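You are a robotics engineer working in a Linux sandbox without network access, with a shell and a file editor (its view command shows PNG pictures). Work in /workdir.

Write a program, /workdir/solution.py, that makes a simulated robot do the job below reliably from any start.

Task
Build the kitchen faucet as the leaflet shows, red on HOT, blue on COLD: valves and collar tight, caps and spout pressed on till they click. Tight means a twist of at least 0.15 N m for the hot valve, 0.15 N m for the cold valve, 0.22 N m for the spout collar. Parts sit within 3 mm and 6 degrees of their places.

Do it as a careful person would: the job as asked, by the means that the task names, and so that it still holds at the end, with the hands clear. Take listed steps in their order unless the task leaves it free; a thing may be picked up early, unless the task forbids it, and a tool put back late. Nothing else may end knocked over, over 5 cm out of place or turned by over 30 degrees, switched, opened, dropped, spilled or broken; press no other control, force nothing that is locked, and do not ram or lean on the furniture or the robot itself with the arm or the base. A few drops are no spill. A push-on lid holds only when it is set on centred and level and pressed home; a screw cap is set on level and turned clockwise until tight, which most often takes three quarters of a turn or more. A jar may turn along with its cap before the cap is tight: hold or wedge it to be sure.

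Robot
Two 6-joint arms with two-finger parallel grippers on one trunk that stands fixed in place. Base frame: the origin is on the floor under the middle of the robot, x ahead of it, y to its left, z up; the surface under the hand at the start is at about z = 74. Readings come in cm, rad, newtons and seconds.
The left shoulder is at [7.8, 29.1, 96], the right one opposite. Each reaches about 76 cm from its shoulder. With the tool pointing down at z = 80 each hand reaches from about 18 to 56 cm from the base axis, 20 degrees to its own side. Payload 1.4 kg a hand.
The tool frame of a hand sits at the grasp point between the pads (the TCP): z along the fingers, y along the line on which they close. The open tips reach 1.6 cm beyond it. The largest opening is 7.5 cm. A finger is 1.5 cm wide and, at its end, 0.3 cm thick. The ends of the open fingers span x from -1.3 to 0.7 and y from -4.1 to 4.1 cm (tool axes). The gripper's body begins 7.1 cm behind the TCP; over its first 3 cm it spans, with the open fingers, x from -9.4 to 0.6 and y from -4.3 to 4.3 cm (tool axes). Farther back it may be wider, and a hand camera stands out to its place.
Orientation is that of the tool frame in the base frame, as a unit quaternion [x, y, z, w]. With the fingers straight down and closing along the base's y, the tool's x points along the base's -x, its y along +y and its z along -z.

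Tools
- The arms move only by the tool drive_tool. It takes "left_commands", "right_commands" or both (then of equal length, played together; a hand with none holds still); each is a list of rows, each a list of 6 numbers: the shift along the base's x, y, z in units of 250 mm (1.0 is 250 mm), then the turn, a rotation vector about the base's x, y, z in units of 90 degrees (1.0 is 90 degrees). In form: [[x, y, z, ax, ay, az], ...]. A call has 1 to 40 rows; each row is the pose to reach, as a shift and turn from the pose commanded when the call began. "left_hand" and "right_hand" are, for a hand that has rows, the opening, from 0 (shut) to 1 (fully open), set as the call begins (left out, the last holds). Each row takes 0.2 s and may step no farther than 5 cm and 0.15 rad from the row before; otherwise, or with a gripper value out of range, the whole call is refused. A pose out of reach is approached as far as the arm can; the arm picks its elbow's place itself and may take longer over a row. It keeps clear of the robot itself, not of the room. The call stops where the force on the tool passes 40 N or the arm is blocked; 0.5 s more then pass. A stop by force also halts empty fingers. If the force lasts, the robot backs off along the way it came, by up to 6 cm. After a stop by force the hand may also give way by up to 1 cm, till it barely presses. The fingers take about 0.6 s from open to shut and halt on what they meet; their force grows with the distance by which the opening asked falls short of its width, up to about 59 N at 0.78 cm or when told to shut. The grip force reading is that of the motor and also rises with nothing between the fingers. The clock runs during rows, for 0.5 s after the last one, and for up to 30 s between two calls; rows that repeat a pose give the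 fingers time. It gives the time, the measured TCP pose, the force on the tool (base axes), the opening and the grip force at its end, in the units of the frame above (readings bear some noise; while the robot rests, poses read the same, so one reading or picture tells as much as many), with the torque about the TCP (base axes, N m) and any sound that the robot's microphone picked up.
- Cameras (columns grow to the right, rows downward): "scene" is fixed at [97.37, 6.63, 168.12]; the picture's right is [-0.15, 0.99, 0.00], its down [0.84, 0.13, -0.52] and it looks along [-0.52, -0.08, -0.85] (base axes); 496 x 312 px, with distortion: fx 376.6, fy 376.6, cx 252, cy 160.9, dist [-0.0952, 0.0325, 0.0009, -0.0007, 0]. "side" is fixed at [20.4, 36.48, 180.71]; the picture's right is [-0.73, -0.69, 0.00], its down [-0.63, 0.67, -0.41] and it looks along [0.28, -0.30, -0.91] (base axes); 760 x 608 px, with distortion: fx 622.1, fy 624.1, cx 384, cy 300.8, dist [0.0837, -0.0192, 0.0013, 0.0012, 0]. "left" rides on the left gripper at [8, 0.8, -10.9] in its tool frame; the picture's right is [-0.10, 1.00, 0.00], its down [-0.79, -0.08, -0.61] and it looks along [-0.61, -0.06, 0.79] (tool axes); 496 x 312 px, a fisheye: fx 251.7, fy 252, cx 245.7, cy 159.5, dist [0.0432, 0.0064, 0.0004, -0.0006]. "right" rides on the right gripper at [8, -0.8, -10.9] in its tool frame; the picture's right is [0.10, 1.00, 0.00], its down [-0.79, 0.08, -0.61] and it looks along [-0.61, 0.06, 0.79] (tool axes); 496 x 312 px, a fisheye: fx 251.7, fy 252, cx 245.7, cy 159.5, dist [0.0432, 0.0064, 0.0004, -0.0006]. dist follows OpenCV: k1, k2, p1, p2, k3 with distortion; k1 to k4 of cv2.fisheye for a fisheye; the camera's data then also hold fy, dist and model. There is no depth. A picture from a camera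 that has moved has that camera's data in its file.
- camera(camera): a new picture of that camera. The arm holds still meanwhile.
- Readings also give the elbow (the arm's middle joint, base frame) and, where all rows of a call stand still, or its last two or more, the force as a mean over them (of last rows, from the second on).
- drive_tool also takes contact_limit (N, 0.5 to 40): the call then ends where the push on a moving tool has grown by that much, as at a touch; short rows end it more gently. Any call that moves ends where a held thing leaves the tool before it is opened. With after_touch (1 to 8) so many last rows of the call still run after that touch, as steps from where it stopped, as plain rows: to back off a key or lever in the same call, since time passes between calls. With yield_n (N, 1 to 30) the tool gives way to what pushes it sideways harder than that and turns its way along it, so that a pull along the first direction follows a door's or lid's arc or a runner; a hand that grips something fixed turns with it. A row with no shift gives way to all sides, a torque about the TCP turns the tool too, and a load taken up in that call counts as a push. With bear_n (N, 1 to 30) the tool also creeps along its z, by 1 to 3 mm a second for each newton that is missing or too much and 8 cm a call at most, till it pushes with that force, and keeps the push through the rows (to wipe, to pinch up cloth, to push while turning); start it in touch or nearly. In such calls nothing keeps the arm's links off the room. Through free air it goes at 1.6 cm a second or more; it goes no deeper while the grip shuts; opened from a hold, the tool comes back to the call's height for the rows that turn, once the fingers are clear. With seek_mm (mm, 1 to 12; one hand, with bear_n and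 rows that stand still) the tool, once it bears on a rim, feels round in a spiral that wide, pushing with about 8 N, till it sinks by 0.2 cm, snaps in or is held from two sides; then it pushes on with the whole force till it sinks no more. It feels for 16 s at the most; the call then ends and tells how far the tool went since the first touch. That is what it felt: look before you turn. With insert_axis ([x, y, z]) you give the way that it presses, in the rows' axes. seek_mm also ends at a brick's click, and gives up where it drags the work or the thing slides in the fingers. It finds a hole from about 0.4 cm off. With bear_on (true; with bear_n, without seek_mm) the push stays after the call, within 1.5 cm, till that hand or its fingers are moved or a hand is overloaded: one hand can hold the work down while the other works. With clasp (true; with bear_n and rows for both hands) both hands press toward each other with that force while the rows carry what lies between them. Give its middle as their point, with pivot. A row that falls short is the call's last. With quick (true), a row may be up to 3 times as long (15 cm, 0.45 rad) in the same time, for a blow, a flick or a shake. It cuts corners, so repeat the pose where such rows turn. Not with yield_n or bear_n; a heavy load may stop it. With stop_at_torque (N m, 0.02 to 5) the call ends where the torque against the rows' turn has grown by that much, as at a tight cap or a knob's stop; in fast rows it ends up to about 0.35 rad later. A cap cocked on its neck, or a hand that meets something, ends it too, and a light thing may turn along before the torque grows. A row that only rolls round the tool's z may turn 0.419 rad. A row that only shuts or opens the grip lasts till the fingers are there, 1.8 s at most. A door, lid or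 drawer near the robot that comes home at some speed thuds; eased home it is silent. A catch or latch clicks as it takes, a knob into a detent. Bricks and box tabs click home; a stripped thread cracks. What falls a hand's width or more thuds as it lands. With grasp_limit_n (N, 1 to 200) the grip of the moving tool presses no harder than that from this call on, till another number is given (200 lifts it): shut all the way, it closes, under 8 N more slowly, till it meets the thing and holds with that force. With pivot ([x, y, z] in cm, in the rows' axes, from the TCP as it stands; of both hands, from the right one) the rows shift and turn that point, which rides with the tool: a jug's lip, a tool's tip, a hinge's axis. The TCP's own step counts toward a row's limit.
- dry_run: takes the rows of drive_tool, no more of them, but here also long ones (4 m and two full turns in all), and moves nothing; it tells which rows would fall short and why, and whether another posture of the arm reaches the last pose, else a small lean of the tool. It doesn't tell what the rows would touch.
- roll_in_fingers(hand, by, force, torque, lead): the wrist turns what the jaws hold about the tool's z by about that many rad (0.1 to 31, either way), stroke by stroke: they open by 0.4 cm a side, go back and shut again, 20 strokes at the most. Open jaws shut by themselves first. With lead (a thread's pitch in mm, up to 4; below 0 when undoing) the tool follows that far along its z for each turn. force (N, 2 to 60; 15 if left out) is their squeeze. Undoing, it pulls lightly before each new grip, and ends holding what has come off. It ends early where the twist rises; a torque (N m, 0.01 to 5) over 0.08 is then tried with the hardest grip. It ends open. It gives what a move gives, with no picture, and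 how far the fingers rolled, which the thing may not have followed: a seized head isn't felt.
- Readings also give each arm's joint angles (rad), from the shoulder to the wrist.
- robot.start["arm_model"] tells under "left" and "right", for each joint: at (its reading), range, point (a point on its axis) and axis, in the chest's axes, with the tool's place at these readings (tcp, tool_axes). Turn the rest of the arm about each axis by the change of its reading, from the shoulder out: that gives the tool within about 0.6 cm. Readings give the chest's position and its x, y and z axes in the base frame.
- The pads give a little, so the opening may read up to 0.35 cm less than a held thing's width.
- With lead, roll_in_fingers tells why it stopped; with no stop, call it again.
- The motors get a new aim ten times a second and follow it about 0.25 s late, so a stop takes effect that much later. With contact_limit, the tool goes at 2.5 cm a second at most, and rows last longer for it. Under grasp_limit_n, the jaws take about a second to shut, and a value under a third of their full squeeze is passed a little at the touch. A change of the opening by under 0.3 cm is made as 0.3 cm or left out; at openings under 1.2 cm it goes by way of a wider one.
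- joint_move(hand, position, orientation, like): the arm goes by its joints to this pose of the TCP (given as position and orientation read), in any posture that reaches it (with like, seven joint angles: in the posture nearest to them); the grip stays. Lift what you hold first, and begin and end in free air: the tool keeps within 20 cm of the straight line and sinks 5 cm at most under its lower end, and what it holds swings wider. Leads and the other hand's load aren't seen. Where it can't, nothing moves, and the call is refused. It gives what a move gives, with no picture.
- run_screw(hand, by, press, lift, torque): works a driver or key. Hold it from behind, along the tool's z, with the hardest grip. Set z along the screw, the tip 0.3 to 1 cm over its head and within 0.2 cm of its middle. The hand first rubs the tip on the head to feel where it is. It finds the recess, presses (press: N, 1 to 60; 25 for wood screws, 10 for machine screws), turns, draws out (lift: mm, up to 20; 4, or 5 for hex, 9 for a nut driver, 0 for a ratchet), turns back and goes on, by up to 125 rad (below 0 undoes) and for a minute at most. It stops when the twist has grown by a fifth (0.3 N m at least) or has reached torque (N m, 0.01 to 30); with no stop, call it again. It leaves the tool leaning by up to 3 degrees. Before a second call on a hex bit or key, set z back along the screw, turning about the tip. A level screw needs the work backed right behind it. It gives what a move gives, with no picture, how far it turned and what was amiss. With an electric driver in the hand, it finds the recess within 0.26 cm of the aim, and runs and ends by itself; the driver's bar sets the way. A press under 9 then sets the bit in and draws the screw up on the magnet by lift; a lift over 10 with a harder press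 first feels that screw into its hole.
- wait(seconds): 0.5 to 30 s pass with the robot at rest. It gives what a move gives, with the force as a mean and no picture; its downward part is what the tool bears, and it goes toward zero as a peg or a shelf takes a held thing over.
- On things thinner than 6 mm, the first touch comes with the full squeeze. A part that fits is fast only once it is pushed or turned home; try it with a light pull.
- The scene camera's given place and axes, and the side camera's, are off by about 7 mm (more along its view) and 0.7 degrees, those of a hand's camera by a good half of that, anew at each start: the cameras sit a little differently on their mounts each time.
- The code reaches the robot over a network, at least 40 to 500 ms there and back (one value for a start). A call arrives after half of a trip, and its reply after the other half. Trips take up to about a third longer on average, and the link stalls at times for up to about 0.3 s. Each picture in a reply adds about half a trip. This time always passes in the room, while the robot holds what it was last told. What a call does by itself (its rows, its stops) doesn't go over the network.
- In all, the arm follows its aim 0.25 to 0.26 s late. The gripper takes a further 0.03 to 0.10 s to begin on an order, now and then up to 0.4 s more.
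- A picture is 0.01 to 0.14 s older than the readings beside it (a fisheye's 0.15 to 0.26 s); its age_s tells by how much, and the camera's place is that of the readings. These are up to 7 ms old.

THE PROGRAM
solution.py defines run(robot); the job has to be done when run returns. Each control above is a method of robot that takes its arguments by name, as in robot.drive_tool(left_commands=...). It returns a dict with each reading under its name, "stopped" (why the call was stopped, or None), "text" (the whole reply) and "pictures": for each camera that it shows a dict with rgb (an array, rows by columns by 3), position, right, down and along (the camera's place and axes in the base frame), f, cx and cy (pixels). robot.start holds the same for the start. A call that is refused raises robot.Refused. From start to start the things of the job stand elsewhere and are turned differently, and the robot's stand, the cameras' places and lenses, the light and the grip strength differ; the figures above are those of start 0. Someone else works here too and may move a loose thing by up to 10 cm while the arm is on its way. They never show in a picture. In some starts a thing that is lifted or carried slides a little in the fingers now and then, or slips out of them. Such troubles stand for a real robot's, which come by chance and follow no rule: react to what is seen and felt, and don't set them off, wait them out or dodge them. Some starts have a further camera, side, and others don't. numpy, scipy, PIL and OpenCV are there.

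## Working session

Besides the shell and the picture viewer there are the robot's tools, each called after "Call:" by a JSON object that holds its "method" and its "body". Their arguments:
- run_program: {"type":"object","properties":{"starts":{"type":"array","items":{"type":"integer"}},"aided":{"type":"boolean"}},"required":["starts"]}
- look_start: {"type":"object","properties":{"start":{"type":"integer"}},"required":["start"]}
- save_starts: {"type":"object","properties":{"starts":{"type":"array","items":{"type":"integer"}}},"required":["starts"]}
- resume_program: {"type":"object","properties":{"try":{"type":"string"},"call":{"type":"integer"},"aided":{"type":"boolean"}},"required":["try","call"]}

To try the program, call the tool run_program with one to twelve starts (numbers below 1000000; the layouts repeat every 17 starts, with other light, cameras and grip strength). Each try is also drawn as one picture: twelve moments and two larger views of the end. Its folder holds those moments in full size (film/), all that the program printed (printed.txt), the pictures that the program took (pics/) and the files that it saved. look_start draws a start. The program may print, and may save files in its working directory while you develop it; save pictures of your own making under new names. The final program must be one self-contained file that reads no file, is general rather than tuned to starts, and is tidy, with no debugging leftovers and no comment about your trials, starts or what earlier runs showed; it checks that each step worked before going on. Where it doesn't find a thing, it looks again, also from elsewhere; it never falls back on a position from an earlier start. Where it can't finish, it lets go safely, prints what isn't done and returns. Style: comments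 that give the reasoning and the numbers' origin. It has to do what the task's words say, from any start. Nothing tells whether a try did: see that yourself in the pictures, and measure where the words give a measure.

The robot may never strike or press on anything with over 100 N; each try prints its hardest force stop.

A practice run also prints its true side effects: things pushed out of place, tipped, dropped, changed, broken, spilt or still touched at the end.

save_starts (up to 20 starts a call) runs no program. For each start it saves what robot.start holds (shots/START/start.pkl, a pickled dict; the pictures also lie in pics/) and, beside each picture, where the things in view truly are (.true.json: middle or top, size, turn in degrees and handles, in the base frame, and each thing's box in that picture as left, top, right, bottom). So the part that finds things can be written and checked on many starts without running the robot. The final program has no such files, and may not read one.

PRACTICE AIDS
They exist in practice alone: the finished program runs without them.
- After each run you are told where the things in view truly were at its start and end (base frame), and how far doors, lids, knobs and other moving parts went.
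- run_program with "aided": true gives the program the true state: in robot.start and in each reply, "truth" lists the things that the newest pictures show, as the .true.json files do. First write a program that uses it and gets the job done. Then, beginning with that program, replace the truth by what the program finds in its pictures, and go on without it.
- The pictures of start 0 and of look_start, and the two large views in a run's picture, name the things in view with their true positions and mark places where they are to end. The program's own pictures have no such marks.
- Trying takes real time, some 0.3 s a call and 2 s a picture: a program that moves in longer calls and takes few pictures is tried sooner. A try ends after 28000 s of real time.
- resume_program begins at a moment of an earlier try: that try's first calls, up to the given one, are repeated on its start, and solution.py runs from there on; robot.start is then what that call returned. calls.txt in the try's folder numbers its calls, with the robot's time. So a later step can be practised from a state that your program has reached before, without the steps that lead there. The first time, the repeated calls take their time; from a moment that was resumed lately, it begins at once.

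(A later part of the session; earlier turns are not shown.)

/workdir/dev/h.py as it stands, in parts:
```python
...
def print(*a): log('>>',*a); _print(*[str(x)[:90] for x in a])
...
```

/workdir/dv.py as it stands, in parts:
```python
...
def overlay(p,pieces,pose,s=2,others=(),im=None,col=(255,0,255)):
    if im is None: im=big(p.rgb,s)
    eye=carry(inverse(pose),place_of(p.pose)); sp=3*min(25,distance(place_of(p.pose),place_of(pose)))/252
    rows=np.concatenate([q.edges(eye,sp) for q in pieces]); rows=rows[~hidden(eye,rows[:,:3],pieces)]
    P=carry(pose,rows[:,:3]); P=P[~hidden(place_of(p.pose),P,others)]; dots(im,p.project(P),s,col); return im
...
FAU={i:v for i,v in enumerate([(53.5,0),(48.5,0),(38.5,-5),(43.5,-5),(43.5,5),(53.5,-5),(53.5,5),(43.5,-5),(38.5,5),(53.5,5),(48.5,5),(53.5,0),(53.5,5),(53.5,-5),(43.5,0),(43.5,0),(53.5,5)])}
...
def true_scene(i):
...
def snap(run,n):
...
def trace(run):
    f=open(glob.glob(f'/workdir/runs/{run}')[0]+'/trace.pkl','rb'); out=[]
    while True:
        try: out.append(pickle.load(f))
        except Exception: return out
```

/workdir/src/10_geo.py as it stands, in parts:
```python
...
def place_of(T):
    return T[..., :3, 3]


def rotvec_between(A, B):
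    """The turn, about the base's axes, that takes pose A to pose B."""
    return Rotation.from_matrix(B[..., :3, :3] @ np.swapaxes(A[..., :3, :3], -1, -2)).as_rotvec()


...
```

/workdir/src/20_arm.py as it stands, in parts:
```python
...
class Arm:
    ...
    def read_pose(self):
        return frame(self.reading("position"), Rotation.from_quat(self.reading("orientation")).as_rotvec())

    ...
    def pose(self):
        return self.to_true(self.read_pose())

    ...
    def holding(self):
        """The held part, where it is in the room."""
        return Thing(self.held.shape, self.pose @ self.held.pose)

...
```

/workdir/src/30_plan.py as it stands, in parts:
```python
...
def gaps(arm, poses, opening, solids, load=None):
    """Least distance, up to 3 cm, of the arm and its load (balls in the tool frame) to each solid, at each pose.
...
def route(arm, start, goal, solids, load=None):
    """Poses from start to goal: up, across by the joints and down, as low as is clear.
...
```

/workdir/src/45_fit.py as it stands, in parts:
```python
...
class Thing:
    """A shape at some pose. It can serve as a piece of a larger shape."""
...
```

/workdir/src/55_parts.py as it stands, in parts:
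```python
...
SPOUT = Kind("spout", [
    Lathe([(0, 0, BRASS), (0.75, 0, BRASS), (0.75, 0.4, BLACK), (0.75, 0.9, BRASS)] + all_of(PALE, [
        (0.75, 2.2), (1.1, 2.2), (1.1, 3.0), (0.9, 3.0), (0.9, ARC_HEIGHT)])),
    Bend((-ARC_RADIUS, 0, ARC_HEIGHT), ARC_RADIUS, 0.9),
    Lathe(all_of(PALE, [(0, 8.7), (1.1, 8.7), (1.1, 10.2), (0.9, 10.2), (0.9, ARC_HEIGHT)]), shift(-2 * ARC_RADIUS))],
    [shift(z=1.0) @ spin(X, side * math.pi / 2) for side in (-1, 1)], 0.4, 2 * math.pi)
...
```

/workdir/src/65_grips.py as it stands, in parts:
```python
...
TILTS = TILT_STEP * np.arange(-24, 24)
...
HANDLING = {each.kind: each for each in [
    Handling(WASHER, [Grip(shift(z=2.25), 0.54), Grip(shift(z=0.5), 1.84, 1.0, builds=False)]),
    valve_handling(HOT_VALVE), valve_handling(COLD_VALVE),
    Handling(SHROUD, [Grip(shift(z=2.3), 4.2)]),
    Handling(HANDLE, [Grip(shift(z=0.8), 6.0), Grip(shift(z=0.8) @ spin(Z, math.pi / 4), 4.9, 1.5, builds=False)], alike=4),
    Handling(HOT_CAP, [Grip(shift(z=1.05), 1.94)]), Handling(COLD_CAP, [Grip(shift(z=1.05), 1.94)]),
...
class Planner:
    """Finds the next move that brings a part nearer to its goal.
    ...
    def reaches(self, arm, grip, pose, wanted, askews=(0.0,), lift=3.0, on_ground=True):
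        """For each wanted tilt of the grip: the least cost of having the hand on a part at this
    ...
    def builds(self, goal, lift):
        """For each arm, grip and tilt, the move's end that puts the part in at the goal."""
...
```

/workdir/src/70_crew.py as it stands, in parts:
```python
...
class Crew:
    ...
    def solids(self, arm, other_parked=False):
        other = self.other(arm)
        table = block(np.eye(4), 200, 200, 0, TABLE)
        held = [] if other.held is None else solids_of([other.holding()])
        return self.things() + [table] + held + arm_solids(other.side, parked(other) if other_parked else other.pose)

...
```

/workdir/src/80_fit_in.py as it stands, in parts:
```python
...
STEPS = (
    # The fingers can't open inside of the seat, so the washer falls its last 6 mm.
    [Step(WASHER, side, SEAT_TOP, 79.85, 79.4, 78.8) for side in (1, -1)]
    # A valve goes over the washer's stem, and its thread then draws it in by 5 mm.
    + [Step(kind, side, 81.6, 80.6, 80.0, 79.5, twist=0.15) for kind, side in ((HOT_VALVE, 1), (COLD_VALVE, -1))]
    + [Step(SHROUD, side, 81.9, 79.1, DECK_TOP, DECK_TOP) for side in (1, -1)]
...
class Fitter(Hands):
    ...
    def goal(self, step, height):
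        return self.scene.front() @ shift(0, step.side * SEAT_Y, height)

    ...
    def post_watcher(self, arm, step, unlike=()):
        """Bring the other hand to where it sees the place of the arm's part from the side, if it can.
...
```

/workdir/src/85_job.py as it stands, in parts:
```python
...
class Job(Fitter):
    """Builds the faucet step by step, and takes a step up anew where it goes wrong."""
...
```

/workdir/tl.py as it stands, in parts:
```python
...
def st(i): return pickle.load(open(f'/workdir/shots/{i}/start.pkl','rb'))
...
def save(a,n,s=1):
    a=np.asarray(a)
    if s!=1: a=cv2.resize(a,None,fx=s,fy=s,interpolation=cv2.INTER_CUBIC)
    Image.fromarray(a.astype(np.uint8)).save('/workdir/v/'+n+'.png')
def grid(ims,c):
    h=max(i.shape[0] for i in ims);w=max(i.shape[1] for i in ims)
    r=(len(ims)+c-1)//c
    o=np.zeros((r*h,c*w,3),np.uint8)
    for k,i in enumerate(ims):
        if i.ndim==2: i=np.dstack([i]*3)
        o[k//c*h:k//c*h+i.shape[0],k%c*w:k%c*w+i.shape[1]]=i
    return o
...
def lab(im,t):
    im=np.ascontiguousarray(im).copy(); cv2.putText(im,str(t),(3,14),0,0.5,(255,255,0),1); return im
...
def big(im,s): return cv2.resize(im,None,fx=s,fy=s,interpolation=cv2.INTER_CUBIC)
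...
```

```bash
cd /workdir; grep -E "next_move spout" runs/027_start5/log.txt | cut -c1-200; python3 - <<E
from dv import *
for i in (0,1,2,3,5,6,8):
    S,A=true_scene(i)
    j=Job.__new__(Job); j.arms=list(A.values()); j.scene=S; j.unseen=[]; j.shunned=[]
    step=STEPS[-1]; part=[q for q in S.loose if q.shape is SPOUT][0]
    S.built=[Thing(e.kind,j.goal(e,e.seated)) for e in STEPS[:-1]]; S.loose=[]
    P=Planner(SPOUT,S,{a:j.solids(a,other_parked=True) for a in j.arms},[])
    ends=P.builds(j.goal(step,step.release),4.5)
    print(i,FAU[i],'part',part.middle)
    for (a,g),ms in ends.items():
        c=np.array([m.cost for m in ms]); k=c.argmin()
        pk,_=P.reaches(a,g,part.pose,np.isfinite(c))
        if c[k]<20: print('   ',a.name,HANDLING[SPOUT].grips.index(g),f'{c[k]:.1f} tilt {math.degrees(TILTS[k]):.0f}; with pick {(c+pk).min():.1f}')
E
```

```text
[1371 2189s]    next_move spout right grip 0 cost 1.5 tilt 52>52 from [ 65.95 -36.33  83.39] rest None
[1377 2202s]    next_move spout right grip 0 cost 1.6 tilt 52>52 from [ 65.43 -37.12  83.43] rest None
[1712 2617s]    next_move spout left grip 5 cost 10.3 tilt 24>68 from [36.92 -9.17 74.78] rest None
[1718 2646s]    next_move spout left grip 5 cost 9.8 tilt 24>68 from [37.29 -9.57 75.04] rest None
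[1727 2676s]    next_move spout right grip 6 cost 12.1 tilt 24>23 from [37.29 -9.57 75.04] rest (array([35.67, 15.33, 75.  ]), np.False_)
[1734 2708s]    next_move spout right grip 6 cost 12.1 tilt 24>23 from [37.47 -9.1  74.99] rest (array([35.67, 15.33, 75.  ]), np.False_)
[1742 2735s]    next_move spout left grip 5 cost 12.6 tilt 24>68 from [37.47 -9.1  74.99] rest None
[1749 2761s]    next_move spout left grip 5 cost 12.9 tilt 29>30 from [37.22 -9.55 75.11] rest (array([28.05, 16.73, 75.  ]), np.False_)
[1770 2808s]    next_move spout left grip 5 cost 8.2 tilt 23>68 from [29.88  7.16 74.93] rest None
[1776 2829s]    next_move spout left grip 5 cost 8.2 tilt 24>68 from [30.84  6.85 75.02] rest None
0 (53.5, 0) part [ 60.7  -36.    83.45]
    left 0 0.7 tilt 37; with pick inf
    left 1 0.6 tilt 37; with pick inf
    left 2 0.5 tilt 30; with pick inf
    left 3 0.4 tilt 30; with pick inf
    left 5 6.4 tilt 68; with pick inf
    left 6 2.3 tilt -30; with pick inf
    right 0 0.7 tilt 37; with pick 0.8
    right 1 0.6 tilt 37; with pick 0.6
    right 2 0.5 tilt 30; with pick 0.6
    right 3 0.4 tilt 30; with pick 0.4
    right 5 2.3 tilt -30; with pick inf
    right 6 6.4 tilt 68; with pick inf
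1 (48.5, 0) part [ 44.   -35.    83.45]
    left 0 0.5 tilt 30; with pick inf
    left 1 0.4 tilt 30; with pick inf
    left 2 0.4 tilt 30; with pick inf
    left 3 0.2 tilt 22; with pick inf
    left 5 6.4 tilt 68; with pick inf
    left 6 2.7 tilt -30; with pick inf
    right 0 0.5 tilt 30; with pick 0.5
    right 1 0.4 tilt 30; with pick 0.4
    right 2 0.4 tilt 30; with pick 0.4
    right 3 0.2 tilt 22; with pick 0.3
    right 5 2.7 tilt -30; with pick 92.1
    right 6 6.4 tilt 68; with pick inf
2 (38.5, -5) part [ 41.6  -39.    83.45]
    left 0 0.4 tilt 30; with pick inf
    left 1 0.5 tilt 30; with pick inf
    left 2 0.5 tilt 30; with pick inf
    left 3 0.4 tilt 22; with pick inf
    left 5 6.3 tilt 68; with pick inf
    right 0 0.2 tilt 22; with pick 0.2
    right 1 0.2 tilt 22; with pick 0.2
    right 2 0.2 tilt 22; with pick 0.2
    right 3 0.2 tilt 15; with pick 0.2
    right 5 2.4 tilt -22; with pick 12.7
    right 6 6.4 tilt 68; with pick inf
3 (43.5, -5) part [ 50.4  -33.5   83.45]
    left 0 0.6 tilt 30; with pick inf
    left 1 0.5 tilt 30; with pick inf
    left 2 0.4 tilt 30; with pick inf
    left 3 0.4 tilt 30; with pick inf
    left 5 6.3 tilt 68; with pick inf
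    right 0 0.2 tilt 22; with pick 0.2
    right 1 0.2 tilt 22; with pick 0.2
    right 2 0.2 tilt 22; with pick 0.2
    right 3 0.2 tilt 15; with pick 0.2
    right 5 1.9 tilt -22; with pick inf
    right 6 6.4 tilt 68; with pick inf
5 (53.5, -5) part [ 67.7  -36.5   83.45]
    left 0 1.2 tilt 52; with pick inf
    left 1 1.0 tilt 45; with pick inf
    left 2 0.9 tilt 45; with pick inf
    left 3 0.6 tilt 37; with pick inf
    left 5 6.3 tilt 68; with pick inf
    right 0 0.5 tilt 37; with pick 1.7
    right 1 0.4 tilt 30; with pick 1.7
    right 2 0.3 tilt 30; with pick 1.3
    right 3 0.2 tilt 22; with pick 1.1
    right 5 1.4 tilt -22; with pick inf
    right 6 6.4 tilt 68; with pick inf
6 (53.5, 5) part [ 40.9  -26.7   83.45]
    left 0 0.5 tilt 37; with pick inf
    left 1 0.4 tilt 30; with pick inf
    left 2 0.3 tilt 30; with pick inf
    left 3 0.2 tilt 22; with pick inf
    left 5 6.4 tilt 68; with pick 6.8
    left 6 1.4 tilt -22; with pick inf
    right 0 1.2 tilt 52; with pick 1.2
    right 1 1.0 tilt 45; with pick 1.0
    right 2 0.9 tilt 45; with pick 0.9
    right 3 0.6 tilt 37; with pick 0.6
    right 6 6.3 tilt 68; with pick inf
8 (38.5, 5) part [ 47.4  -27.2   83.45]
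    left 0 0.2 tilt 22; with pick inf
    left 1 0.2 tilt 22; with pick inf
    left 2 0.2 tilt 22; with pick inf
    left 3 0.2 tilt 15; with pick inf
    left 5 6.4 tilt 68; with pick inf
    left 6 2.4 tilt -22; with pick inf
    right 0 0.4 tilt 30; with pick 0.4
    right 1 0.5 tilt 30; with pick 0.5
    right 2 0.5 tilt 30; with pick 0.5
    right 3 0.4 tilt 22; with pick 0.4
    right 6 6.3 tilt 68; with pick inf
```

```bash
cd /workdir; python3 - <<E
from dv import *
def showpush(run,a,b):
    T=[t for t in trace(run) if a<=t['n']<=b]; T0=T[0]
    for t in T[::2]:
        print(t['n'],'d',place_of(t['read'])-place_of(T0['read']),'rot',np.degrees(rotvec_between(T0['read'],t['read'])).round(1),'aim-read',place_of(t['aim'])-place_of(t['read']),np.degrees(rotvec_between(t['read'],t['aim'])).round(1),'f',t['f'],'t',t['t'])
showpush('027_start5',1620,1651); print(); showpush('027_start7',1232,1241)
E
./lg 027 5 1776 1846 200 | grep -E "sink|snap|check|>>"
```

```text
1620 d [0. 0. 0.] rot [0. 0. 0.] aim-read [-0.32  0.05 -0.44] [-0.4  1.2  1.1] f [0.3, -0.4, 0.6] t [-0.02, -0.11, 0.03]
1622 d [ 0.03 -0.06 -0.32] rot [-0.1  0.  -0.1] aim-read [-0.35  0.11 -0.53] [-0.3  1.2  1.1] f [1.0, 0.8, -1.2] t [-0.05, -0.09, -0.07]
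1624 d [ 0.04 -0.06 -0.79] rot [ 0.  -0.1 -0. ] aim-read [-0.36  0.12 -0.46] [-0.4  1.2  1.1] f [0.8, 0.6, 0.7] t [-0.06, -0.07, 0.0]
1626 d [ 0.11 -0.05 -0.89] rot [ 0.2 -0.5 -0.2] aim-read [-0.43  0.11 -0.77] [-0.6  1.7  1.2] f [-1.9, -0.9, 4.6] t [-0.1, 0.14, -0.06]
1628 d [ 0.23  0.03 -0.91] rot [ 0.4 -1.1 -0.3] aim-read [-0.54  0.03 -1.16] [-0.9  2.3  1.4] f [-3.5, -0.5, 5.7] t [-0.1, 0.15, -0.02]
1630 d [ 0.48  0.14 -0.92] rot [ 0.8 -2.  -0.6] aim-read [-0.79 -0.07 -1.55] [-1.2  3.2  1.7] f [-3.2, -0.6, 6.8] t [-0.17, 0.13, -0.04]
1632 d [ 0.62  0.19 -0.94] rot [ 1.3 -2.9 -0.7] aim-read [-0.93 -0.12 -1.94] [-1.7  4.1  1.8] f [-2.9, -0.8, 8.1] t [-0.15, 0.1, -0.04]
1634 d [ 0.82  0.2  -0.98] rot [ 1.5 -3.5 -1. ] aim-read [-1.13 -0.13 -2.31] [-2.   4.7  2.1] f [-3.6, -1.4, 9.2] t [-0.1, 0.12, -0.06]
1636 d [ 0.93  0.24 -1.03] rot [ 1.9 -4.4 -1.2] aim-read [-1.24 -0.17 -2.67] [-2.4  5.6  2.3] f [-5.8, -1.9, 9.9] t [-0.14, 0.06, -0.06]
1638 d [ 1.07  0.24 -1.1 ] rot [ 2.1 -5.2 -1.6] aim-read [-1.38 -0.16 -3.  ] [-2.6  6.4  2.7] f [-8.2, -3.0, 13.2] t [-0.06, 0.03, -0.07]
1640 d [ 1.19  0.27 -1.16] rot [ 2.4 -5.8 -1.9] aim-read [-1.49 -0.19 -3.35] [-2.9  7.1  3. ] f [-10.4, -2.2, 15.3] t [-0.11, 0.08, -0.11]
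1642 d [ 1.3   0.27 -1.24] rot [ 2.5 -6.4 -2.3] aim-read [-1.6  -0.19 -3.68] [-3.   7.6  3.4] f [-14.1, -4.9, 17.6] t [-0.1, 0.02, -0.12]
1644 d [ 1.39  0.26 -1.39] rot [ 2.7 -7.  -2.7] aim-read [-1.69 -0.18 -3.94] [-3.2  8.2  3.8] f [-15.3, -4.3, 19.8] t [-0.12, 0.03, -0.16]
1646 d [ 1.45  0.26 -1.71] rot [ 2.6 -7.  -2.7] aim-read [-1.75 -0.17 -4.03] [-3.1  8.2  3.8] f [-17.0, -4.3, 20.1] t [-0.1, -0.06, -0.14]
1648 d [ 1.5   0.26 -1.85] rot [ 2.6 -7.5 -2.8] aim-read [-1.8  -0.17 -4.3 ] [-3.1  8.8  4. ] f [-19.7, -4.8, 21.8] t [-0.1, 0.11, -0.16]
1650 d [ 1.47  0.24 -1.94] rot [ 2.5 -7.8 -3.1] aim-read [-1.77 -0.15 -4.61] [-3.   9.   4.2] f [-22.6, -4.4, 27.6] t [-0.26, 0.77, -0.27]

1232 d [0. 0. 0.] rot [0. 0. 0.] aim-read [ 0.34 -0.04  0.16] [ 0.6 -0.9 -1.9] f [0.3, 0.3, -0.6] t [0.03, 0.02, 0.0]
1234 d [ 0.    0.   -0.43] rot [0. 0. 0.] aim-read [ 0.34 -0.04  0.19] [ 0.6 -0.9 -1.9] f [0.5, 0.2, -1.1] t [0.03, 0.02, 0.02]
1236 d [-0.05  0.   -0.59] rot [ 0.  -0.1 -0.1] aim-read [ 0.38 -0.05 -0.05] [ 0.6 -0.8 -1.7] f [1.0, 1.0, 3.6] t [0.02, 0.04, 0.0]
1238 d [-0.08 -0.05 -0.69] rot [ 0.1 -0.2  0. ] aim-read [ 0.41  0.   -0.35] [ 0.5 -0.7 -1.9] f [-1.9, -0.1, 9.6] t [-0.03, 0.04, -0.02]
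1240 d [-0.15 -0.08 -0.79] rot [ 0.2 -0.3  0. ] aim-read [ 0.48  0.03 -0.65] [ 0.4 -0.5 -1.9] f [-1.9, -0.5, 12.1] t [-0.1, 0.07, -0.02]
[1822 2914s] sink 3.49 4.0 84.29/-2 84.09/-2 84.06/-1 .. 82.93/-1 82.79/-2 82.65/-2 82.37/-2 82.15/-1 81.95/-2 81.83/-1 81.81/2 81.73/2 81.72/4 foot [-0.2 -0.33]
[1837 2932s] ! None heard: snap
[1837 2932s] sink 2.00 28 81.72/4 81.70/4 81.66/6 .. 81.53/10 81.46/9 81.41/11 81.39/11 81.38/12 81.34/13 81.32/13 81.31/14 81.28/14 81.17/16 foot [-0.45 -1.48]
[1844 2939s] check pic 276 True rating 1.17 ['0.52/158 0.45/214', '0.56/162 0.37/245', '0.32/153 0.22/229'] off [ 0.08 -0.13 0.01] err [-0.05 -0.12 -0.18] tilt 2/0 true [48.0, -4.7, 90.1] yaw -93.0
[1846 2949s] >> The faucet is built.
```

```bash
cd /workdir; grep -h -E "would meet|blocked|passed its limit" runs/02[4-7]_start*/log.txt | cut -c1-200 | head -20; ./lg 027 2 370 400 170;  python3 - <<E
from dv import *
T=trace('027_start2')
for a,b in ((383,394),(1149,1153)):
  for t in T:
    if a<=t['n']<=b: print(t['n'],t['arm'],t['ctx'],t['rows'],t['ok'],place_of(t['a0']),place_of(t['aim']),place_of(t['read']),np.round(t['q'],2))
E
```

```text
[387 700s]    ! None left hand out of reach, approached as far as the arm can: row 19 (row 19: the arm would meet the other arm; short by 0.7 cm and 0.0 rad)
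[392 705s]    ! None right hand out of reach, approached as far as the arm can: row 1 (row 1: the arm would meet the other arm; short by 0.6 cm and 0.087 rad)
[393 707s]    ! None left hand out of reach, approached as far as the arm can: row 7 (row 7: the arm would meet the robot's body; short by 1.3 cm and 0.0 rad)
[394 708s]    ! None left hand out of reach, approached as far as the arm can: row 2 (row 2: the arm would meet the robot's body; short by 1.0 cm and 0.0 rad)
[395 709s]    ! None left hand out of reach, approached as far as the arm can: row 1 (row 1: the arm would meet the robot's body; short by 2.5 cm and 0.0 rad)
[1152 1923s]    ! None left hand out of reach, approached as far as the arm can: row 21 (row 21: the arm would meet the other arm; short by 1.2 cm and 0.0 rad)
[1153 1924s]    ! None left hand out of reach, approached as far as the arm can: row 1 (row 1: the arm would meet the other arm; short by 1.0 cm and 0.0 rad)
[1156 1927s]    ! None right hand out of reach, approached as far as the arm can: row 1 (row 1: the arm would meet the other arm; short by 0.5 cm and 0.07 rad)
[228 369s]    ! None left hand out of reach, approached as far as the arm can: row 21 (row 21: the arm would meet the robot's body; short by 0.4 cm and 0.035 rad)
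[1609 2427s]    ! None right hand out of reach, approached as far as the arm can: row 35 (row 35: the arm would meet the other arm; short by 2.0 cm and 0.0 rad)
[1610 2428s]    ! None right hand out of reach, approached as far as the arm can: row 1 (row 1: the arm would meet the other arm; short by 0.6 cm and 0.0 rad)
[1865 2750s]    ! None right hand out of reach, approached as far as the arm can: row 21 (row 21: the arm would meet the other arm; short by 1.1 cm and 0.0 rad)
[1866 2751s]    ! None right hand out of reach, approached as far as the arm can: row 1 (row 1: the arm would meet the other arm; short by 0.9 cm and 0.0 rad)
[1869 2755s]    ! None left hand out of reach, approached as far as the arm can: row 2 (row 2: the arm would meet the other arm; short by 0.6 cm and 0.017 rad)
[2447 3490s]    ! None right hand out of reach, approached as far as the arm can: row 8 (row 8: the arm would meet the other arm; short by 1.1 cm and 0.0 rad)
[2448 3491s]    ! None right hand out of reach, approached as far as the arm can: row 1 (row 1: the arm would meet the other arm; short by 0.9 cm and 0.0 rad)
[2499 3558s]    ! None right hand out of reach, approached as far as the arm can: row 37 (row 37: the arm would meet the other arm; short by 2.1 cm and 0.0 rad)
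[2500 3559s]    ! None right hand out of reach, approached as far as the arm can: row 1 (row 1: the arm would meet the other arm; short by 0.9 cm and 0.0 rad)
[1651 2522s]    ! stopped in row 2 (right hand): the force on the tool passed its limit at 41 N (the readings are from after the stop); the commanded pose is now the measured one
[1651 2522s]    insert SETBACK stopped in row 2 (right hand): the force on the tool passed its limit at 41 N (the readings are from after the stop); the commanded pose is now the measured one
[378 676s] inspect pic 69 1.04 0.55/153 0.51/133 moved [-0.08 0. 0.26] err [-0.04 0.12 0.31] tilt 90/90 true [47.8, 12.0, 75.3] yaw -61.0
[378 676s] next_move cold valve right grip 0 cost 2.4 tilt 54>37 from [47.94 12.47 75.61] rest None
[384 689s] take pic 70 0.54/153 0.51/133 0.31/159 width 0.68 force 57.1 hold [-3.22 0.02 4.56]
[387 700s] ! None left hand out of reach, approached as far as the arm can: row 19 (row 19: the arm would meet the other arm; short by 0.7 cm and 0.0 rad)
[391 703s] measure pic 72 d 0.81 off [-0.18 -0.09] z 83.09 hold [-3.41 0.06 5.28] ['0.12/119 0.11/88', '0.27/90 0.22/96'] err [ 0.11 0.03 -0.02] tilt 4/3 true [38.3, -15.
[392 705s] ! None right hand out of reach, approached as far as the arm can: row 1 (row 1: the arm would meet the other arm; short by 0.6 cm and 0.087 rad)
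[392 705s] insert SETBACK a pose was out of reach
[392 705s] >> Setback: a pose was out of reach
[393 707s] ! None left hand out of reach, approached as far as the arm can: row 7 (row 7: the arm would meet the robot's body; short by 1.3 cm and 0.0 rad)
[394 708s] ! None left hand out of reach, approached as far as the arm can: row 2 (row 2: the arm would meet the robot's body; short by 1.0 cm and 0.0 rad)
[394 708s] lay_aside SETBACK a pose was out of reach
[394 708s] >> Setback: a pose was out of reach
[395 709s] ! None left hand out of reach, approached as far as the arm can: row 1 (row 1: the arm would meet the robot's body; short by 2.5 cm and 0.0 rad)
[396 711s] lay_aside SETBACK a pose was out of reach
[396 711s] >> Setback: a pose was out of reach
383 right take 6 True [48.85  9.65 75.88] [48.85  9.65 75.88] [48.86  9.69 75.98] [ 0.59  1.08  0.    1.28  0.18  0.78 -1.12]
384 right take 3 True [48.85  9.65 75.88] [48.86  9.66 78.87] [48.67  9.47 78.28] [ 0.59  1.03  0.    1.28  0.24  0.79 -1.12]
385 right insert 22 True [48.86  9.66 78.87] [ 38.36 -15.21  89.19] [ 38.58 -15.13  88.67] [ 0.79  0.58  0.    1.7   1.09  2.16 -1.25]
386 right insert 1 True [ 38.58 -15.13  88.67] [ 38.36 -15.21  89.19] [ 38.23 -15.23  89.03] [ 0.8   0.58  0.    1.7   1.11  2.18 -1.24]
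387 left insert 20 True [ 25.09  32.75 102.64] [ 19.83 -13.27  91.55] [ 19.69 -12.88  92.01] [1.53 0.51 0.   1.61 0.71 2.57 1.21]
392 right insert 3 False [ 38.36 -15.21  89.19] [ 38.24 -14.71  88.12] [ 38.21 -15.21  89.03] [ 0.8   0.58  0.    1.7   1.11  2.18 -1.24]
393 left lay_aside 21 False [ 19.69 -12.88  92.01] [ 25.09  32.75 102.64] [ 14.76  -1.04 100.94] [1.67 0.06 0.   1.81 1.19 2.58 1.47]
394 left lay_aside 2 False [ 14.76  -1.04 100.94] [ 14.76  -1.07 102.94] [ 14.73  -0.76 101.86] [1.67 0.06 0.   1.78 1.24 2.58 1.48]
1152 left measure 23 False [30.42  0.4  98.24] [ 19.83 -13.32  96.14] [18.61 -9.91 98.22] [1.56 0.36 0.   1.58 0.94 2.59 1.27]
1153 left measure 2 False [18.61 -9.91 98.22] [ 18.61  -9.93 100.22] [18.61 -9.91 98.22] [1.56 0.36 0.   1.58 0.94 2.59 1.27]
```

```bash
cd /workdir; grep -l "robot's body" runs/02*/log.txt; python3 - <<E
from dv import *
a=cv2.imread('start0/pics/000_scene.png')[...,::-1]; b=cv2.imread('start0/pics/000_side.png')[...,::-1]
import pickle
s=st(0); a=s['pictures']['scene']['rgb']; b=s['pictures']['side']['rgb']
save(np.hstack([cv2.resize(a,None,fx=608/312,fy=608/312,interpolation=cv2.INTER_CUBIC)[:608,:800],b]),'s')
E
```

```text
runs/027_start2/log.txt
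runs/027_start3/log.txt
```

View /workdir/v/s.png

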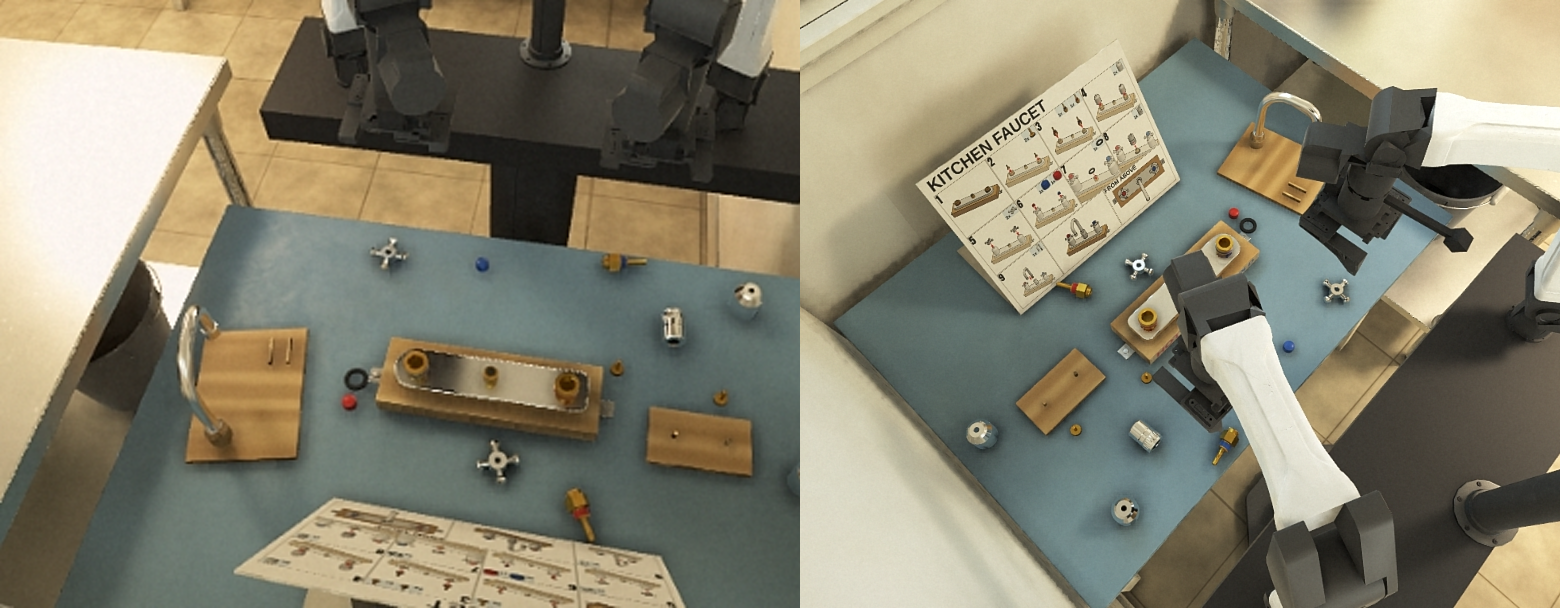

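```bash
cd /workdir; python3 - <<E
from dv import *
s=st(0)
def ray(c,u,v,z):
    p=s['pictures'][c]; K=np.array([[p['f'],0,p['cx']],[0,p['fy'],p['cy']],[0,0,1]]); x,y=cv2.undistortPoints(np.array([[[u,v]]],float),K,np.array(p['dist']))[0,0]
    d=np.array(p['right'])*x+np.array(p['down'])*y+np.array(p['along']); o=np.array(p['position']); return o+d*(z-o[2])/d[2]
k=608/312
print(ray('scene',545/k,52/k,86.3),ray('scene',529/k,45/k,86.3),ray('scene',562/k,45/k,86.3),ray('side',1487-800,512,86.3))
for run,a,b in (('027_start3',227,229),('027_start5',1607,1611),('027_start4',1863,1870),('027_start4',2446,2449),('027_start4',2498,2501)):
  for t in trace(run):
    if a<=t['n']<=b: print(t['n'],t['arm'],t['ctx'],t['rows'],t['ok'],place_of(t['a0']),place_of(t['aim']),place_of(t['read']),np.round(t['q'],2))
E
```

```text
[-5.06  0.11 86.3 ] [-6.46 -2.8  86.3 ] [-7.38  2.79 86.3 ] [-4.2   0.32 86.3 ]
227 right search 33 True [27.95 25.38 85.55] [ 25.66 -32.99 102.78] [ 25.7  -32.83 102.8 ] [-0.15 -0.25  0.    1.83  1.39  1.51 -0.19]
228 left take 22 True [ 25.78  33.1  102.78] [22.68 29.03 79.6 ] [22.77 28.92 79.84] [ 0.59  0.21  0.    2.57  0.56  1.89 -0.89]
1607 right insert 1 True [ 48.74  -4.43 101.31] [ 48.7   -4.44 101.27] [ 49.07  -4.33 101.35] [0.67 0.24 0.   1.74 0.18 2.1  0.45]
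1608 right insert 1 True [ 48.7   -4.44 101.27] [ 48.67  -4.46 101.22] [ 49.06  -4.33 101.35] [0.67 0.24 0.   1.74 0.18 2.1  0.45]
1609 right insert 2 True [ 48.67  -4.46 101.22] [ 48.59  -4.49 101.02] [ 48.88  -4.49 101.02] [0.67 0.24 0.   1.76 0.18 2.1  0.45]
1610 right insert 2 True [ 48.59  -4.49 101.02] [ 48.72  -4.35 100.82] [ 48.85  -4.45 100.96] [0.67 0.24 0.   1.76 0.18 2.1  0.45]
1611 right insert 2 True [ 48.72  -4.35 100.82] [ 48.87  -4.22 100.61] [ 48.97  -4.3  100.66] [0.68 0.25 0.   1.76 0.18 2.1  0.45]
1865 right measure 23 False [41.23  3.78 94.74] [25.77 14.95 96.55] [24.8  13.49 96.65] [1.42 0.53 0.   1.41 0.82 2.58 1.11]
1866 right measure 2 False [24.8  13.49 96.65] [24.8  13.51 98.65] [24.81 13.52 96.81] [1.42 0.53 0.   1.4  0.83 2.58 1.11]
1869 left insert 4 False [41.84 15.16 88.3 ] [43.4  14.47 88.81] [42.23 14.93 88.71] [0.39 0.63 0.   1.35 1.1  1.57 0.04]
1870 right lay_aside 20 True [24.81 13.52 96.81] [ 24.87 -33.72 102.67] [ 25.08 -33.86 102.59] [-0.17 -0.25  0.    1.84  1.4   1.57 -0.17]
2447 right measure 10 False [29.92  5.71 98.19] [25.77 14.95 96.55] [24.98 13.25 96.58] [1.42 0.52 0.   1.42 0.81 2.58 1.09]
2448 right measure 2 False [24.98 13.25 96.58] [24.98 13.27 98.58] [24.95 13.29 96.73] [1.42 0.52 0.   1.41 0.82 2.58 1.09]
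2499 right measure 38 False [44.17 -2.49 96.28] [25.77 14.95 96.55] [24.74 12.96 97.1 ] [1.42 0.53 0.   1.39 0.87 2.58 1.12]
2500 right measure 2 False [24.74 12.96 97.1 ] [24.74 12.98 99.1 ] [24.74 13.12 97.07] [1.42 0.53 0.   1.39 0.86 2.58 1.11]
```

```bash
cd /workdir; awk '/STEP collar/{f=1} /STEP spout/{f=0} f' runs/027_start5/log.txt | sed -E -e 's/ +/ /g' | cut -c1-230 | head -24; grep -n -B4 -A1 "didn't catch the hot\|made out" runs/027_start{0,2,7}/log.txt | sed -E -e 's/ +/ /g' -e 's/runs.027_//' | cut -c1-200
```

```text
[901 1502s] STEP collar
[901 1502s] next_move collar right grip 0 cost 2.0 tilt 53>37 from [38.4 -4.44 75.76] rest (array([ 34.62, -12.68, 74. ]), np.True_)
[908 1518s] inspect pic 157 0.99 0.39/218 0.37/217 moved [-0.1 0.23 0.04] err [0.06 0.08 0.1 ] tilt 90/90 true [39.6, -4.1, 75.7] yaw -118.0
[908 1518s] next_move collar right grip 0 cost 2.5 tilt 53>37 from [38.3 -4.21 75.8 ] rest None
[916 1535s] take pic 158 0.37/220 0.37/220 0.30/229 width 3.32 force 58.6 hold [-1.95 0. 3.26]
[921 1543s] measure pic 160 d 0.31 off [-0.16 0.1 ] z 82.64 hold [-1.78 -0.11 3.43] ['0.48/149', '0.49/148'] err [0.14 0.15 0.74] tilt 1/2 true [53.2, -5.1, 84.3] yaw 146.0
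[926 1548s] measure pic 162 d 0.07 off [-0.25 0.04] z 81.18 hold [-1.78 -0.15 3.43] ['0.49/147'] err [0.16 0.13 0.78] tilt 0/2 true [53.1, -5.1, 82.8] yaw 146.0
[938 1562s] sink 2.45 4.0 81.15/-1 81.10/-0 80.95/0 80.78/-1 80.58/-1 80.40/-2 80.17/-3 80.13/2 80.10/3 80.06/5 foot [0.18 0.13]
[952 1577s] sink 2.50 4.0 81.20/-2 81.18/-1 81.15/1 81.17/3 81.11/3 81.09/4 81.09/5 foot [ 0.11 -0.16]
[967 1594s] sink 2.46 4.0 81.16/-1 81.15/2 81.09/2 81.09/3 81.04/5 80.52/-0 80.17/2 80.14/2 80.09/4 80.08/4 80.04/5 80.02/7 foot [0.19 0.1 ]
[975 1601s] measure pic 165 d 0.08 off [0.16 0.24] z 80.60 hold [-1.74 -0.17 3.44] ['0.47/146', '0.48/179'] err [0.21 0.31 0.9 ] tilt 1/0 true [53.4, -5.1, 82.1] yaw 142.0
[982 1608s] measure pic 168 d 0.06 off [0.15 0.19] z 80.91 hold [-1.77 -0.16 3.45] ['0.47/147'] err [0.14 0.26 0.81] tilt 1/1 true [53.5, -5.1, 82.5] yaw 142.0
[996 1624s] sink 2.51 4.0 81.21/-0 81.11/-1 81.05/1 80.98/1 80.87/2 80.64/-0 80.37/-2 80.25/-1 80.11/0 80.07/3 80.08/4 foot [0.12 0.14]
[1009 1639s] sink 1.86 4.0 80.56/-12 80.79/-3 80.73/-1 80.70/-1 80.55/-1 80.41/-1 80.34/-2 80.27/-1 80.19/-0 80.17/2 80.13/3 foot [0.04 0.09]
[1020 1651s] sink 2.50 4.0 81.20/-2 81.15/0 81.12/2 81.12/4 81.09/4 81.06/6 foot [ 0.02 -0.21]
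[1028 1658s] measure pic 171 d 0.22 off [-0. -0.18] z 81.08 hold [-1.92 -0.14 3.56] ['0.42/150', '0.45/168'] err [-0. 0.24 0.57] tilt 2/3 true [53.4, -5.4, 82.9] yaw 140.0
[1035 1665s] measure pic 174 d 0.17 off [-0.17 0.16] z 81.08 hold [-1.95 -0.24 3.63] ['0.46/152'] err [0.06 0.28 0.48] tilt 2/1 true [53.3, -5.2, 83.0] yaw 139.0
[1039 1670s] sink 2.38 4.0 81.08/-2 80.93/-1 80.89/1 80.86/3 80.84/5 foot [ 0.04 -0.03]
[1048 1680s] sink 2.42 4.0 81.12/-2 81.01/-1 80.93/-0 80.93/-0 80.91/2 80.90/3 80.87/5 foot [ 0.04 -0.12]
[1059 1692s] sink 2.52 4.0 81.22/-1 81.05/-1 80.95/2 80.92/3 80.90/3 80.88/4 80.86/5 foot [-0.07 -0.17]
[1067 1699s] measure pic 177 d 0.11 off [-0.07 -0.16] z 81.04 hold [-2.02 -0.23 3.64] ['0.46/155', '0.45/143'] err [0.08 0.32 0.54] tilt 1/3 true [53.3, -5.5, 82.9] yaw 137.0
[1074 1706s] measure pic 180 d 0.12 off [-0.2 0.21] z 81.24 hold [-2.05 -0.26 3.59] ['0.48/161'] err [0.03 0.33 0.54] tilt 2/2 true [53.3, -5.2, 83.1] yaw 137.0
[1082 1715s] sink 2.40 4.0 81.10/-1 81.00/-1 80.96/1 80.98/2 80.96/2 80.95/3 80.89/4 foot [-0.09 -0.09]
[1095 1729s] sink 2.49 4.0 81.19/-1 81.17/-1 81.01/1 80.99/-1 80.96/2 80.90/4 80.91/4 80.85/6 foot [-0.06 0.03]
start0/log.txt-32-[197 296s] STEP hot valve
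start0/log.txt-33-[197 296s] next_move hot valve left grip 0 cost 5.3 tilt 47>45 from [68.63 14.29 75.37] rest (array([28.59, 8.25, 75.3 ]), np.False_)
start0/log.txt-34-[204 314s] inspect pic 56 0.93 0.53/133 0.39/89 moved [-0.05 -0.11 -0.05] err [-0.01 -0.13 0.02] tilt 90/90 true [69.2, 14.2, 75.3] yaw 27.0
start0/log.txt-35-[204 314s] next_move hot valve left grip 0 cost 5.4 tilt 47>45 from [68.58 14.18 75.32] rest (array([28.59, 8.25, 75.3 ]), np.False_)
start0/log.txt:36:[213 335s] take SETBACK the fingers didn't catch the hot valve
start0/log.txt:37:[213 335s] >> Setback: the fingers didn't catch the hot valve
start0/log.txt-38-[213 335s] STEP hot valve
--
start2/log.txt-28-[204 305s] STEP hot valve
start2/log.txt-29-[204 305s] next_move hot valve left grip 1 cost 6.2 tilt 23>22 from [18.53 14.84 75.52] rest (array([32.47, 20.02, 75.3 ]), np.False_)
start2/log.txt-30-[215 337s] inspect pic 51 0.79 0.45/106 0.16/94 0.58/97 moved [-0.05 -0.24 0.04] err [-0.09 0.01 0.26] tilt 90/90 true [18.4, 14.5, 75.3] yaw -132.0
start2/log.txt-31-[215 337s] next_move hot valve left grip 1 cost 6.2 tilt 23>22 from [18.48 14.6 75.56] rest (array([32.47, 20.02, 75.3 ]), np.False_)
start2/log.txt:32:[225 362s] take SETBACK the fingers didn't catch the hot valve
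start2/log.txt:33:[225 362s] >> Setback: the fingers didn't catch the hot valve
start2/log.txt-34-[225 362s] STEP hot valve
--
start7/log.txt-27-[172 266s] next_move hot valve left grip 0 cost 2.3 tilt 45>45 from [40.77 12.97 75.36] rest None
start7/log.txt-28-[179 279s] inspect pic 48 1.13 0.59/154 0.55/147 moved [ 0.13 -0.21 -0.05] err [ 0.27 -0.04 0.02] tilt 90/90 true [39.6, 13.6, 75.3] yaw -172.0
start7/log.txt-29-[179 279s] next_move hot valve left grip 0 cost 2.4 tilt 45>45 from [40.9 12.76 75.32] rest None
start7/log.txt-30-[186 292s] take pic 49 0.54/147 0.59/156 0.53/167 width 0.68 force 54.8 hold [-3.47 0.01 4.27]
start7/log.txt:31:[191 300s] measure SETBACK the hot valve can't be made out in the hand
start7/log.txt:32:[191 300s] insert SETBACK the hot valve can't be made out in the hand
start7/log.txt:33:[191 300s] >> Setback: the hot valve can't be made out in the hand
start7/log.txt-34-[199 311s] sink 2.00 3.0 74.71/-2 74.58/-1 74.43/-1 74.23/-1 74.12/2 74.05/3 foot [-9.88 30.07]
```

```bash
cd /workdir; python3 - <<E
from dv import *
ims=[]
for run,ns in (('027_start5',(158,159,160,165)),('027_start7',(49,50,51)),('027_start0',(57,)),('027_start2',(52,))):
  for n in ns:
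    p=snap(run,n); im=big(p.rgb,1)
    for a in p.A.values():
        if a.held: im=overlay(p,a.held.shape.pieces,a.holding().pose,1,im=im)
    ims.append(lab(im,f'{run} {n} {p.arm.name} {p.tag}'))
save(grid(ims,3),'s')
for run,a,b in (('027_start0',205,213),('027_start2',217,225)):
  for t in trace(run):
    if a<=t['n']<=b: print(t['n'],t['ctx'],t['rows'],t['ok'],place_of(t['aim']),place_of(t['true']),t['w'],t['f'])
E
```

```text
205 take 8 True [66.65 15.95 80.28] [65.97 16.49 80.2 ] 2.67 [-0.1, 0.0, 0.5]
208 approach 6 True [70.32 14.7  76.66] [69.84 15.31 76.49] 2.67 [-3.9, 1.1, 0.2]
209 approach 1 True [70.23 14.61 76.45] [69.7  15.2  76.24] 2.67 [1.4, -1.1, 0.0]
210 take 6 True [70.23 14.61 76.45] [69.93 15.16 76.53] 0.0 [-1.2, 0.7, 1.6]
211 take 1 True [70.54 14.7  77.05] [70.06 15.29 76.7 ] 0.0 [-3.0, 0.3, 0.2]
212 take 2 True [70.54 14.7  77.05] [69.93 15.22 76.5 ] 2.7 [-0.9, 1.0, -0.5]
213 take 4 True [66.79 16.03 81.17] [66.08 16.57 80.38] 2.7 [2.2, 0.0, -1.4]
219 approach 5 True [19.41 15.96 76.15] [19.86 16.15 76.32] 4.9 [0.1, 0.2, 0.4]
220 approach 1 True [19.46 15.86 76.08] [19.87 16.16 76.14] 4.9 [-1.4, -0.3, -0.6]
221 approach 1 True [19.5  15.75 76.11] [19.99 16.02 76.16] 4.9 [-0.6, 0.8, 0.8]
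222 take 6 True [19.5  15.75 76.11] [19.97 15.86 76.13] 3.29 [-0.7, 0.9, 1.0]
223 take 1 True [19.44 15.85 76.08] [19.97 15.91 76.13] 3.29 [2.6, -0.8, 1.5]
224 take 2 True [19.44 15.85 76.08] [19.97 15.91 76.13] 4.9 [-0.1, 0.0, 0.3]
225 take 4 True [21.04 16.3  80.57] [21.52 16.31 80.7 ] 4.9 [0.5, -0.4, -0.7]
```

View /workdir/v/s.png

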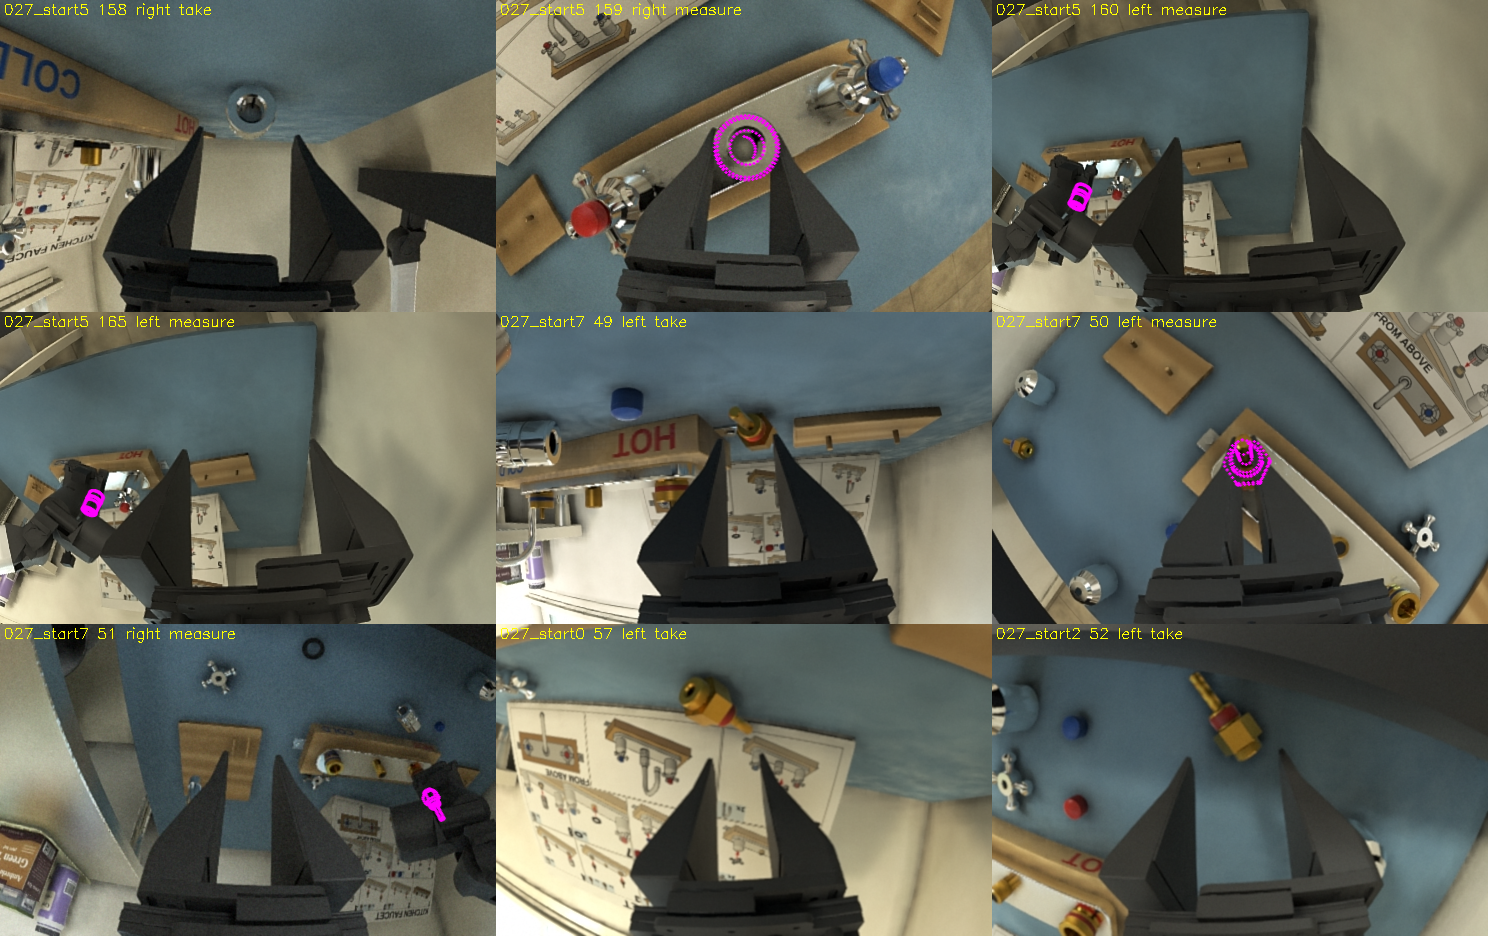

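```bash
cd /workdir; cat >> dv.py <<'E'
def job_of(p):
    j=Job.__new__(Job); j.arms=list(p.A.values()); j.rig=p.arm.rig; j.scene=p.S; j.unseen=[]; j.shunned=[]
    for a in j.arms:
        a.aim=a.read_pose(); a.opening=a.width
        if a.held: a.grip=HANDLING[a.held.shape].grips[0]
    return j
E
python3 - <<E
from dv import *
import dv
for run,n,name,step in (('027_start5',160,'right',STEPS[11]),('027_start7',51,'left',STEPS[2])):
    p=snap(run,n); j=job_of(p); arm=p.A[name]
    vf=j.viewpoint_for
    def v(*a,**k):
        r=vf(*a,**k); print('view',place_of(r[0]),r[1],r[0][:3,2]); return r
    j.viewpoint_for=v
    def go(a,goal,**k):
        poses,lack=route(a,a.pose,goal,j.solids(a)); print('lack',lack)
        S=j.solids(a); g=gaps(a,np.r_[poses,[a.pose,goal]],a.opening,S); print('n',len(S),[(k,g[:,k].min().round(1),g[-2:,k].round(1)) for k in range(len(S)) if g[:,k].min()<2.2])
    j.go=go
    j.post_watcher(arm,step); print(place_of(arm.pose),arm.pose[:3,2],arm.pose[:3,1])
E
```

```text
view [52.89 12.32 90.95] 16.900552264396474 [-0.07 -0.86 -0.5 ]
[51.42 -4.97 86.47] [ 0.51 -0.29 -0.81] [-0.51 -0.86 -0.01]
view [47.48 -7.07 91.6 ] 59.9545559175221 [-0.28  0.75 -0.59]
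[43.87  3.79 89.  ] [ 0.5   0.48 -0.72] [ 0.7  -0.72  0.01]
```

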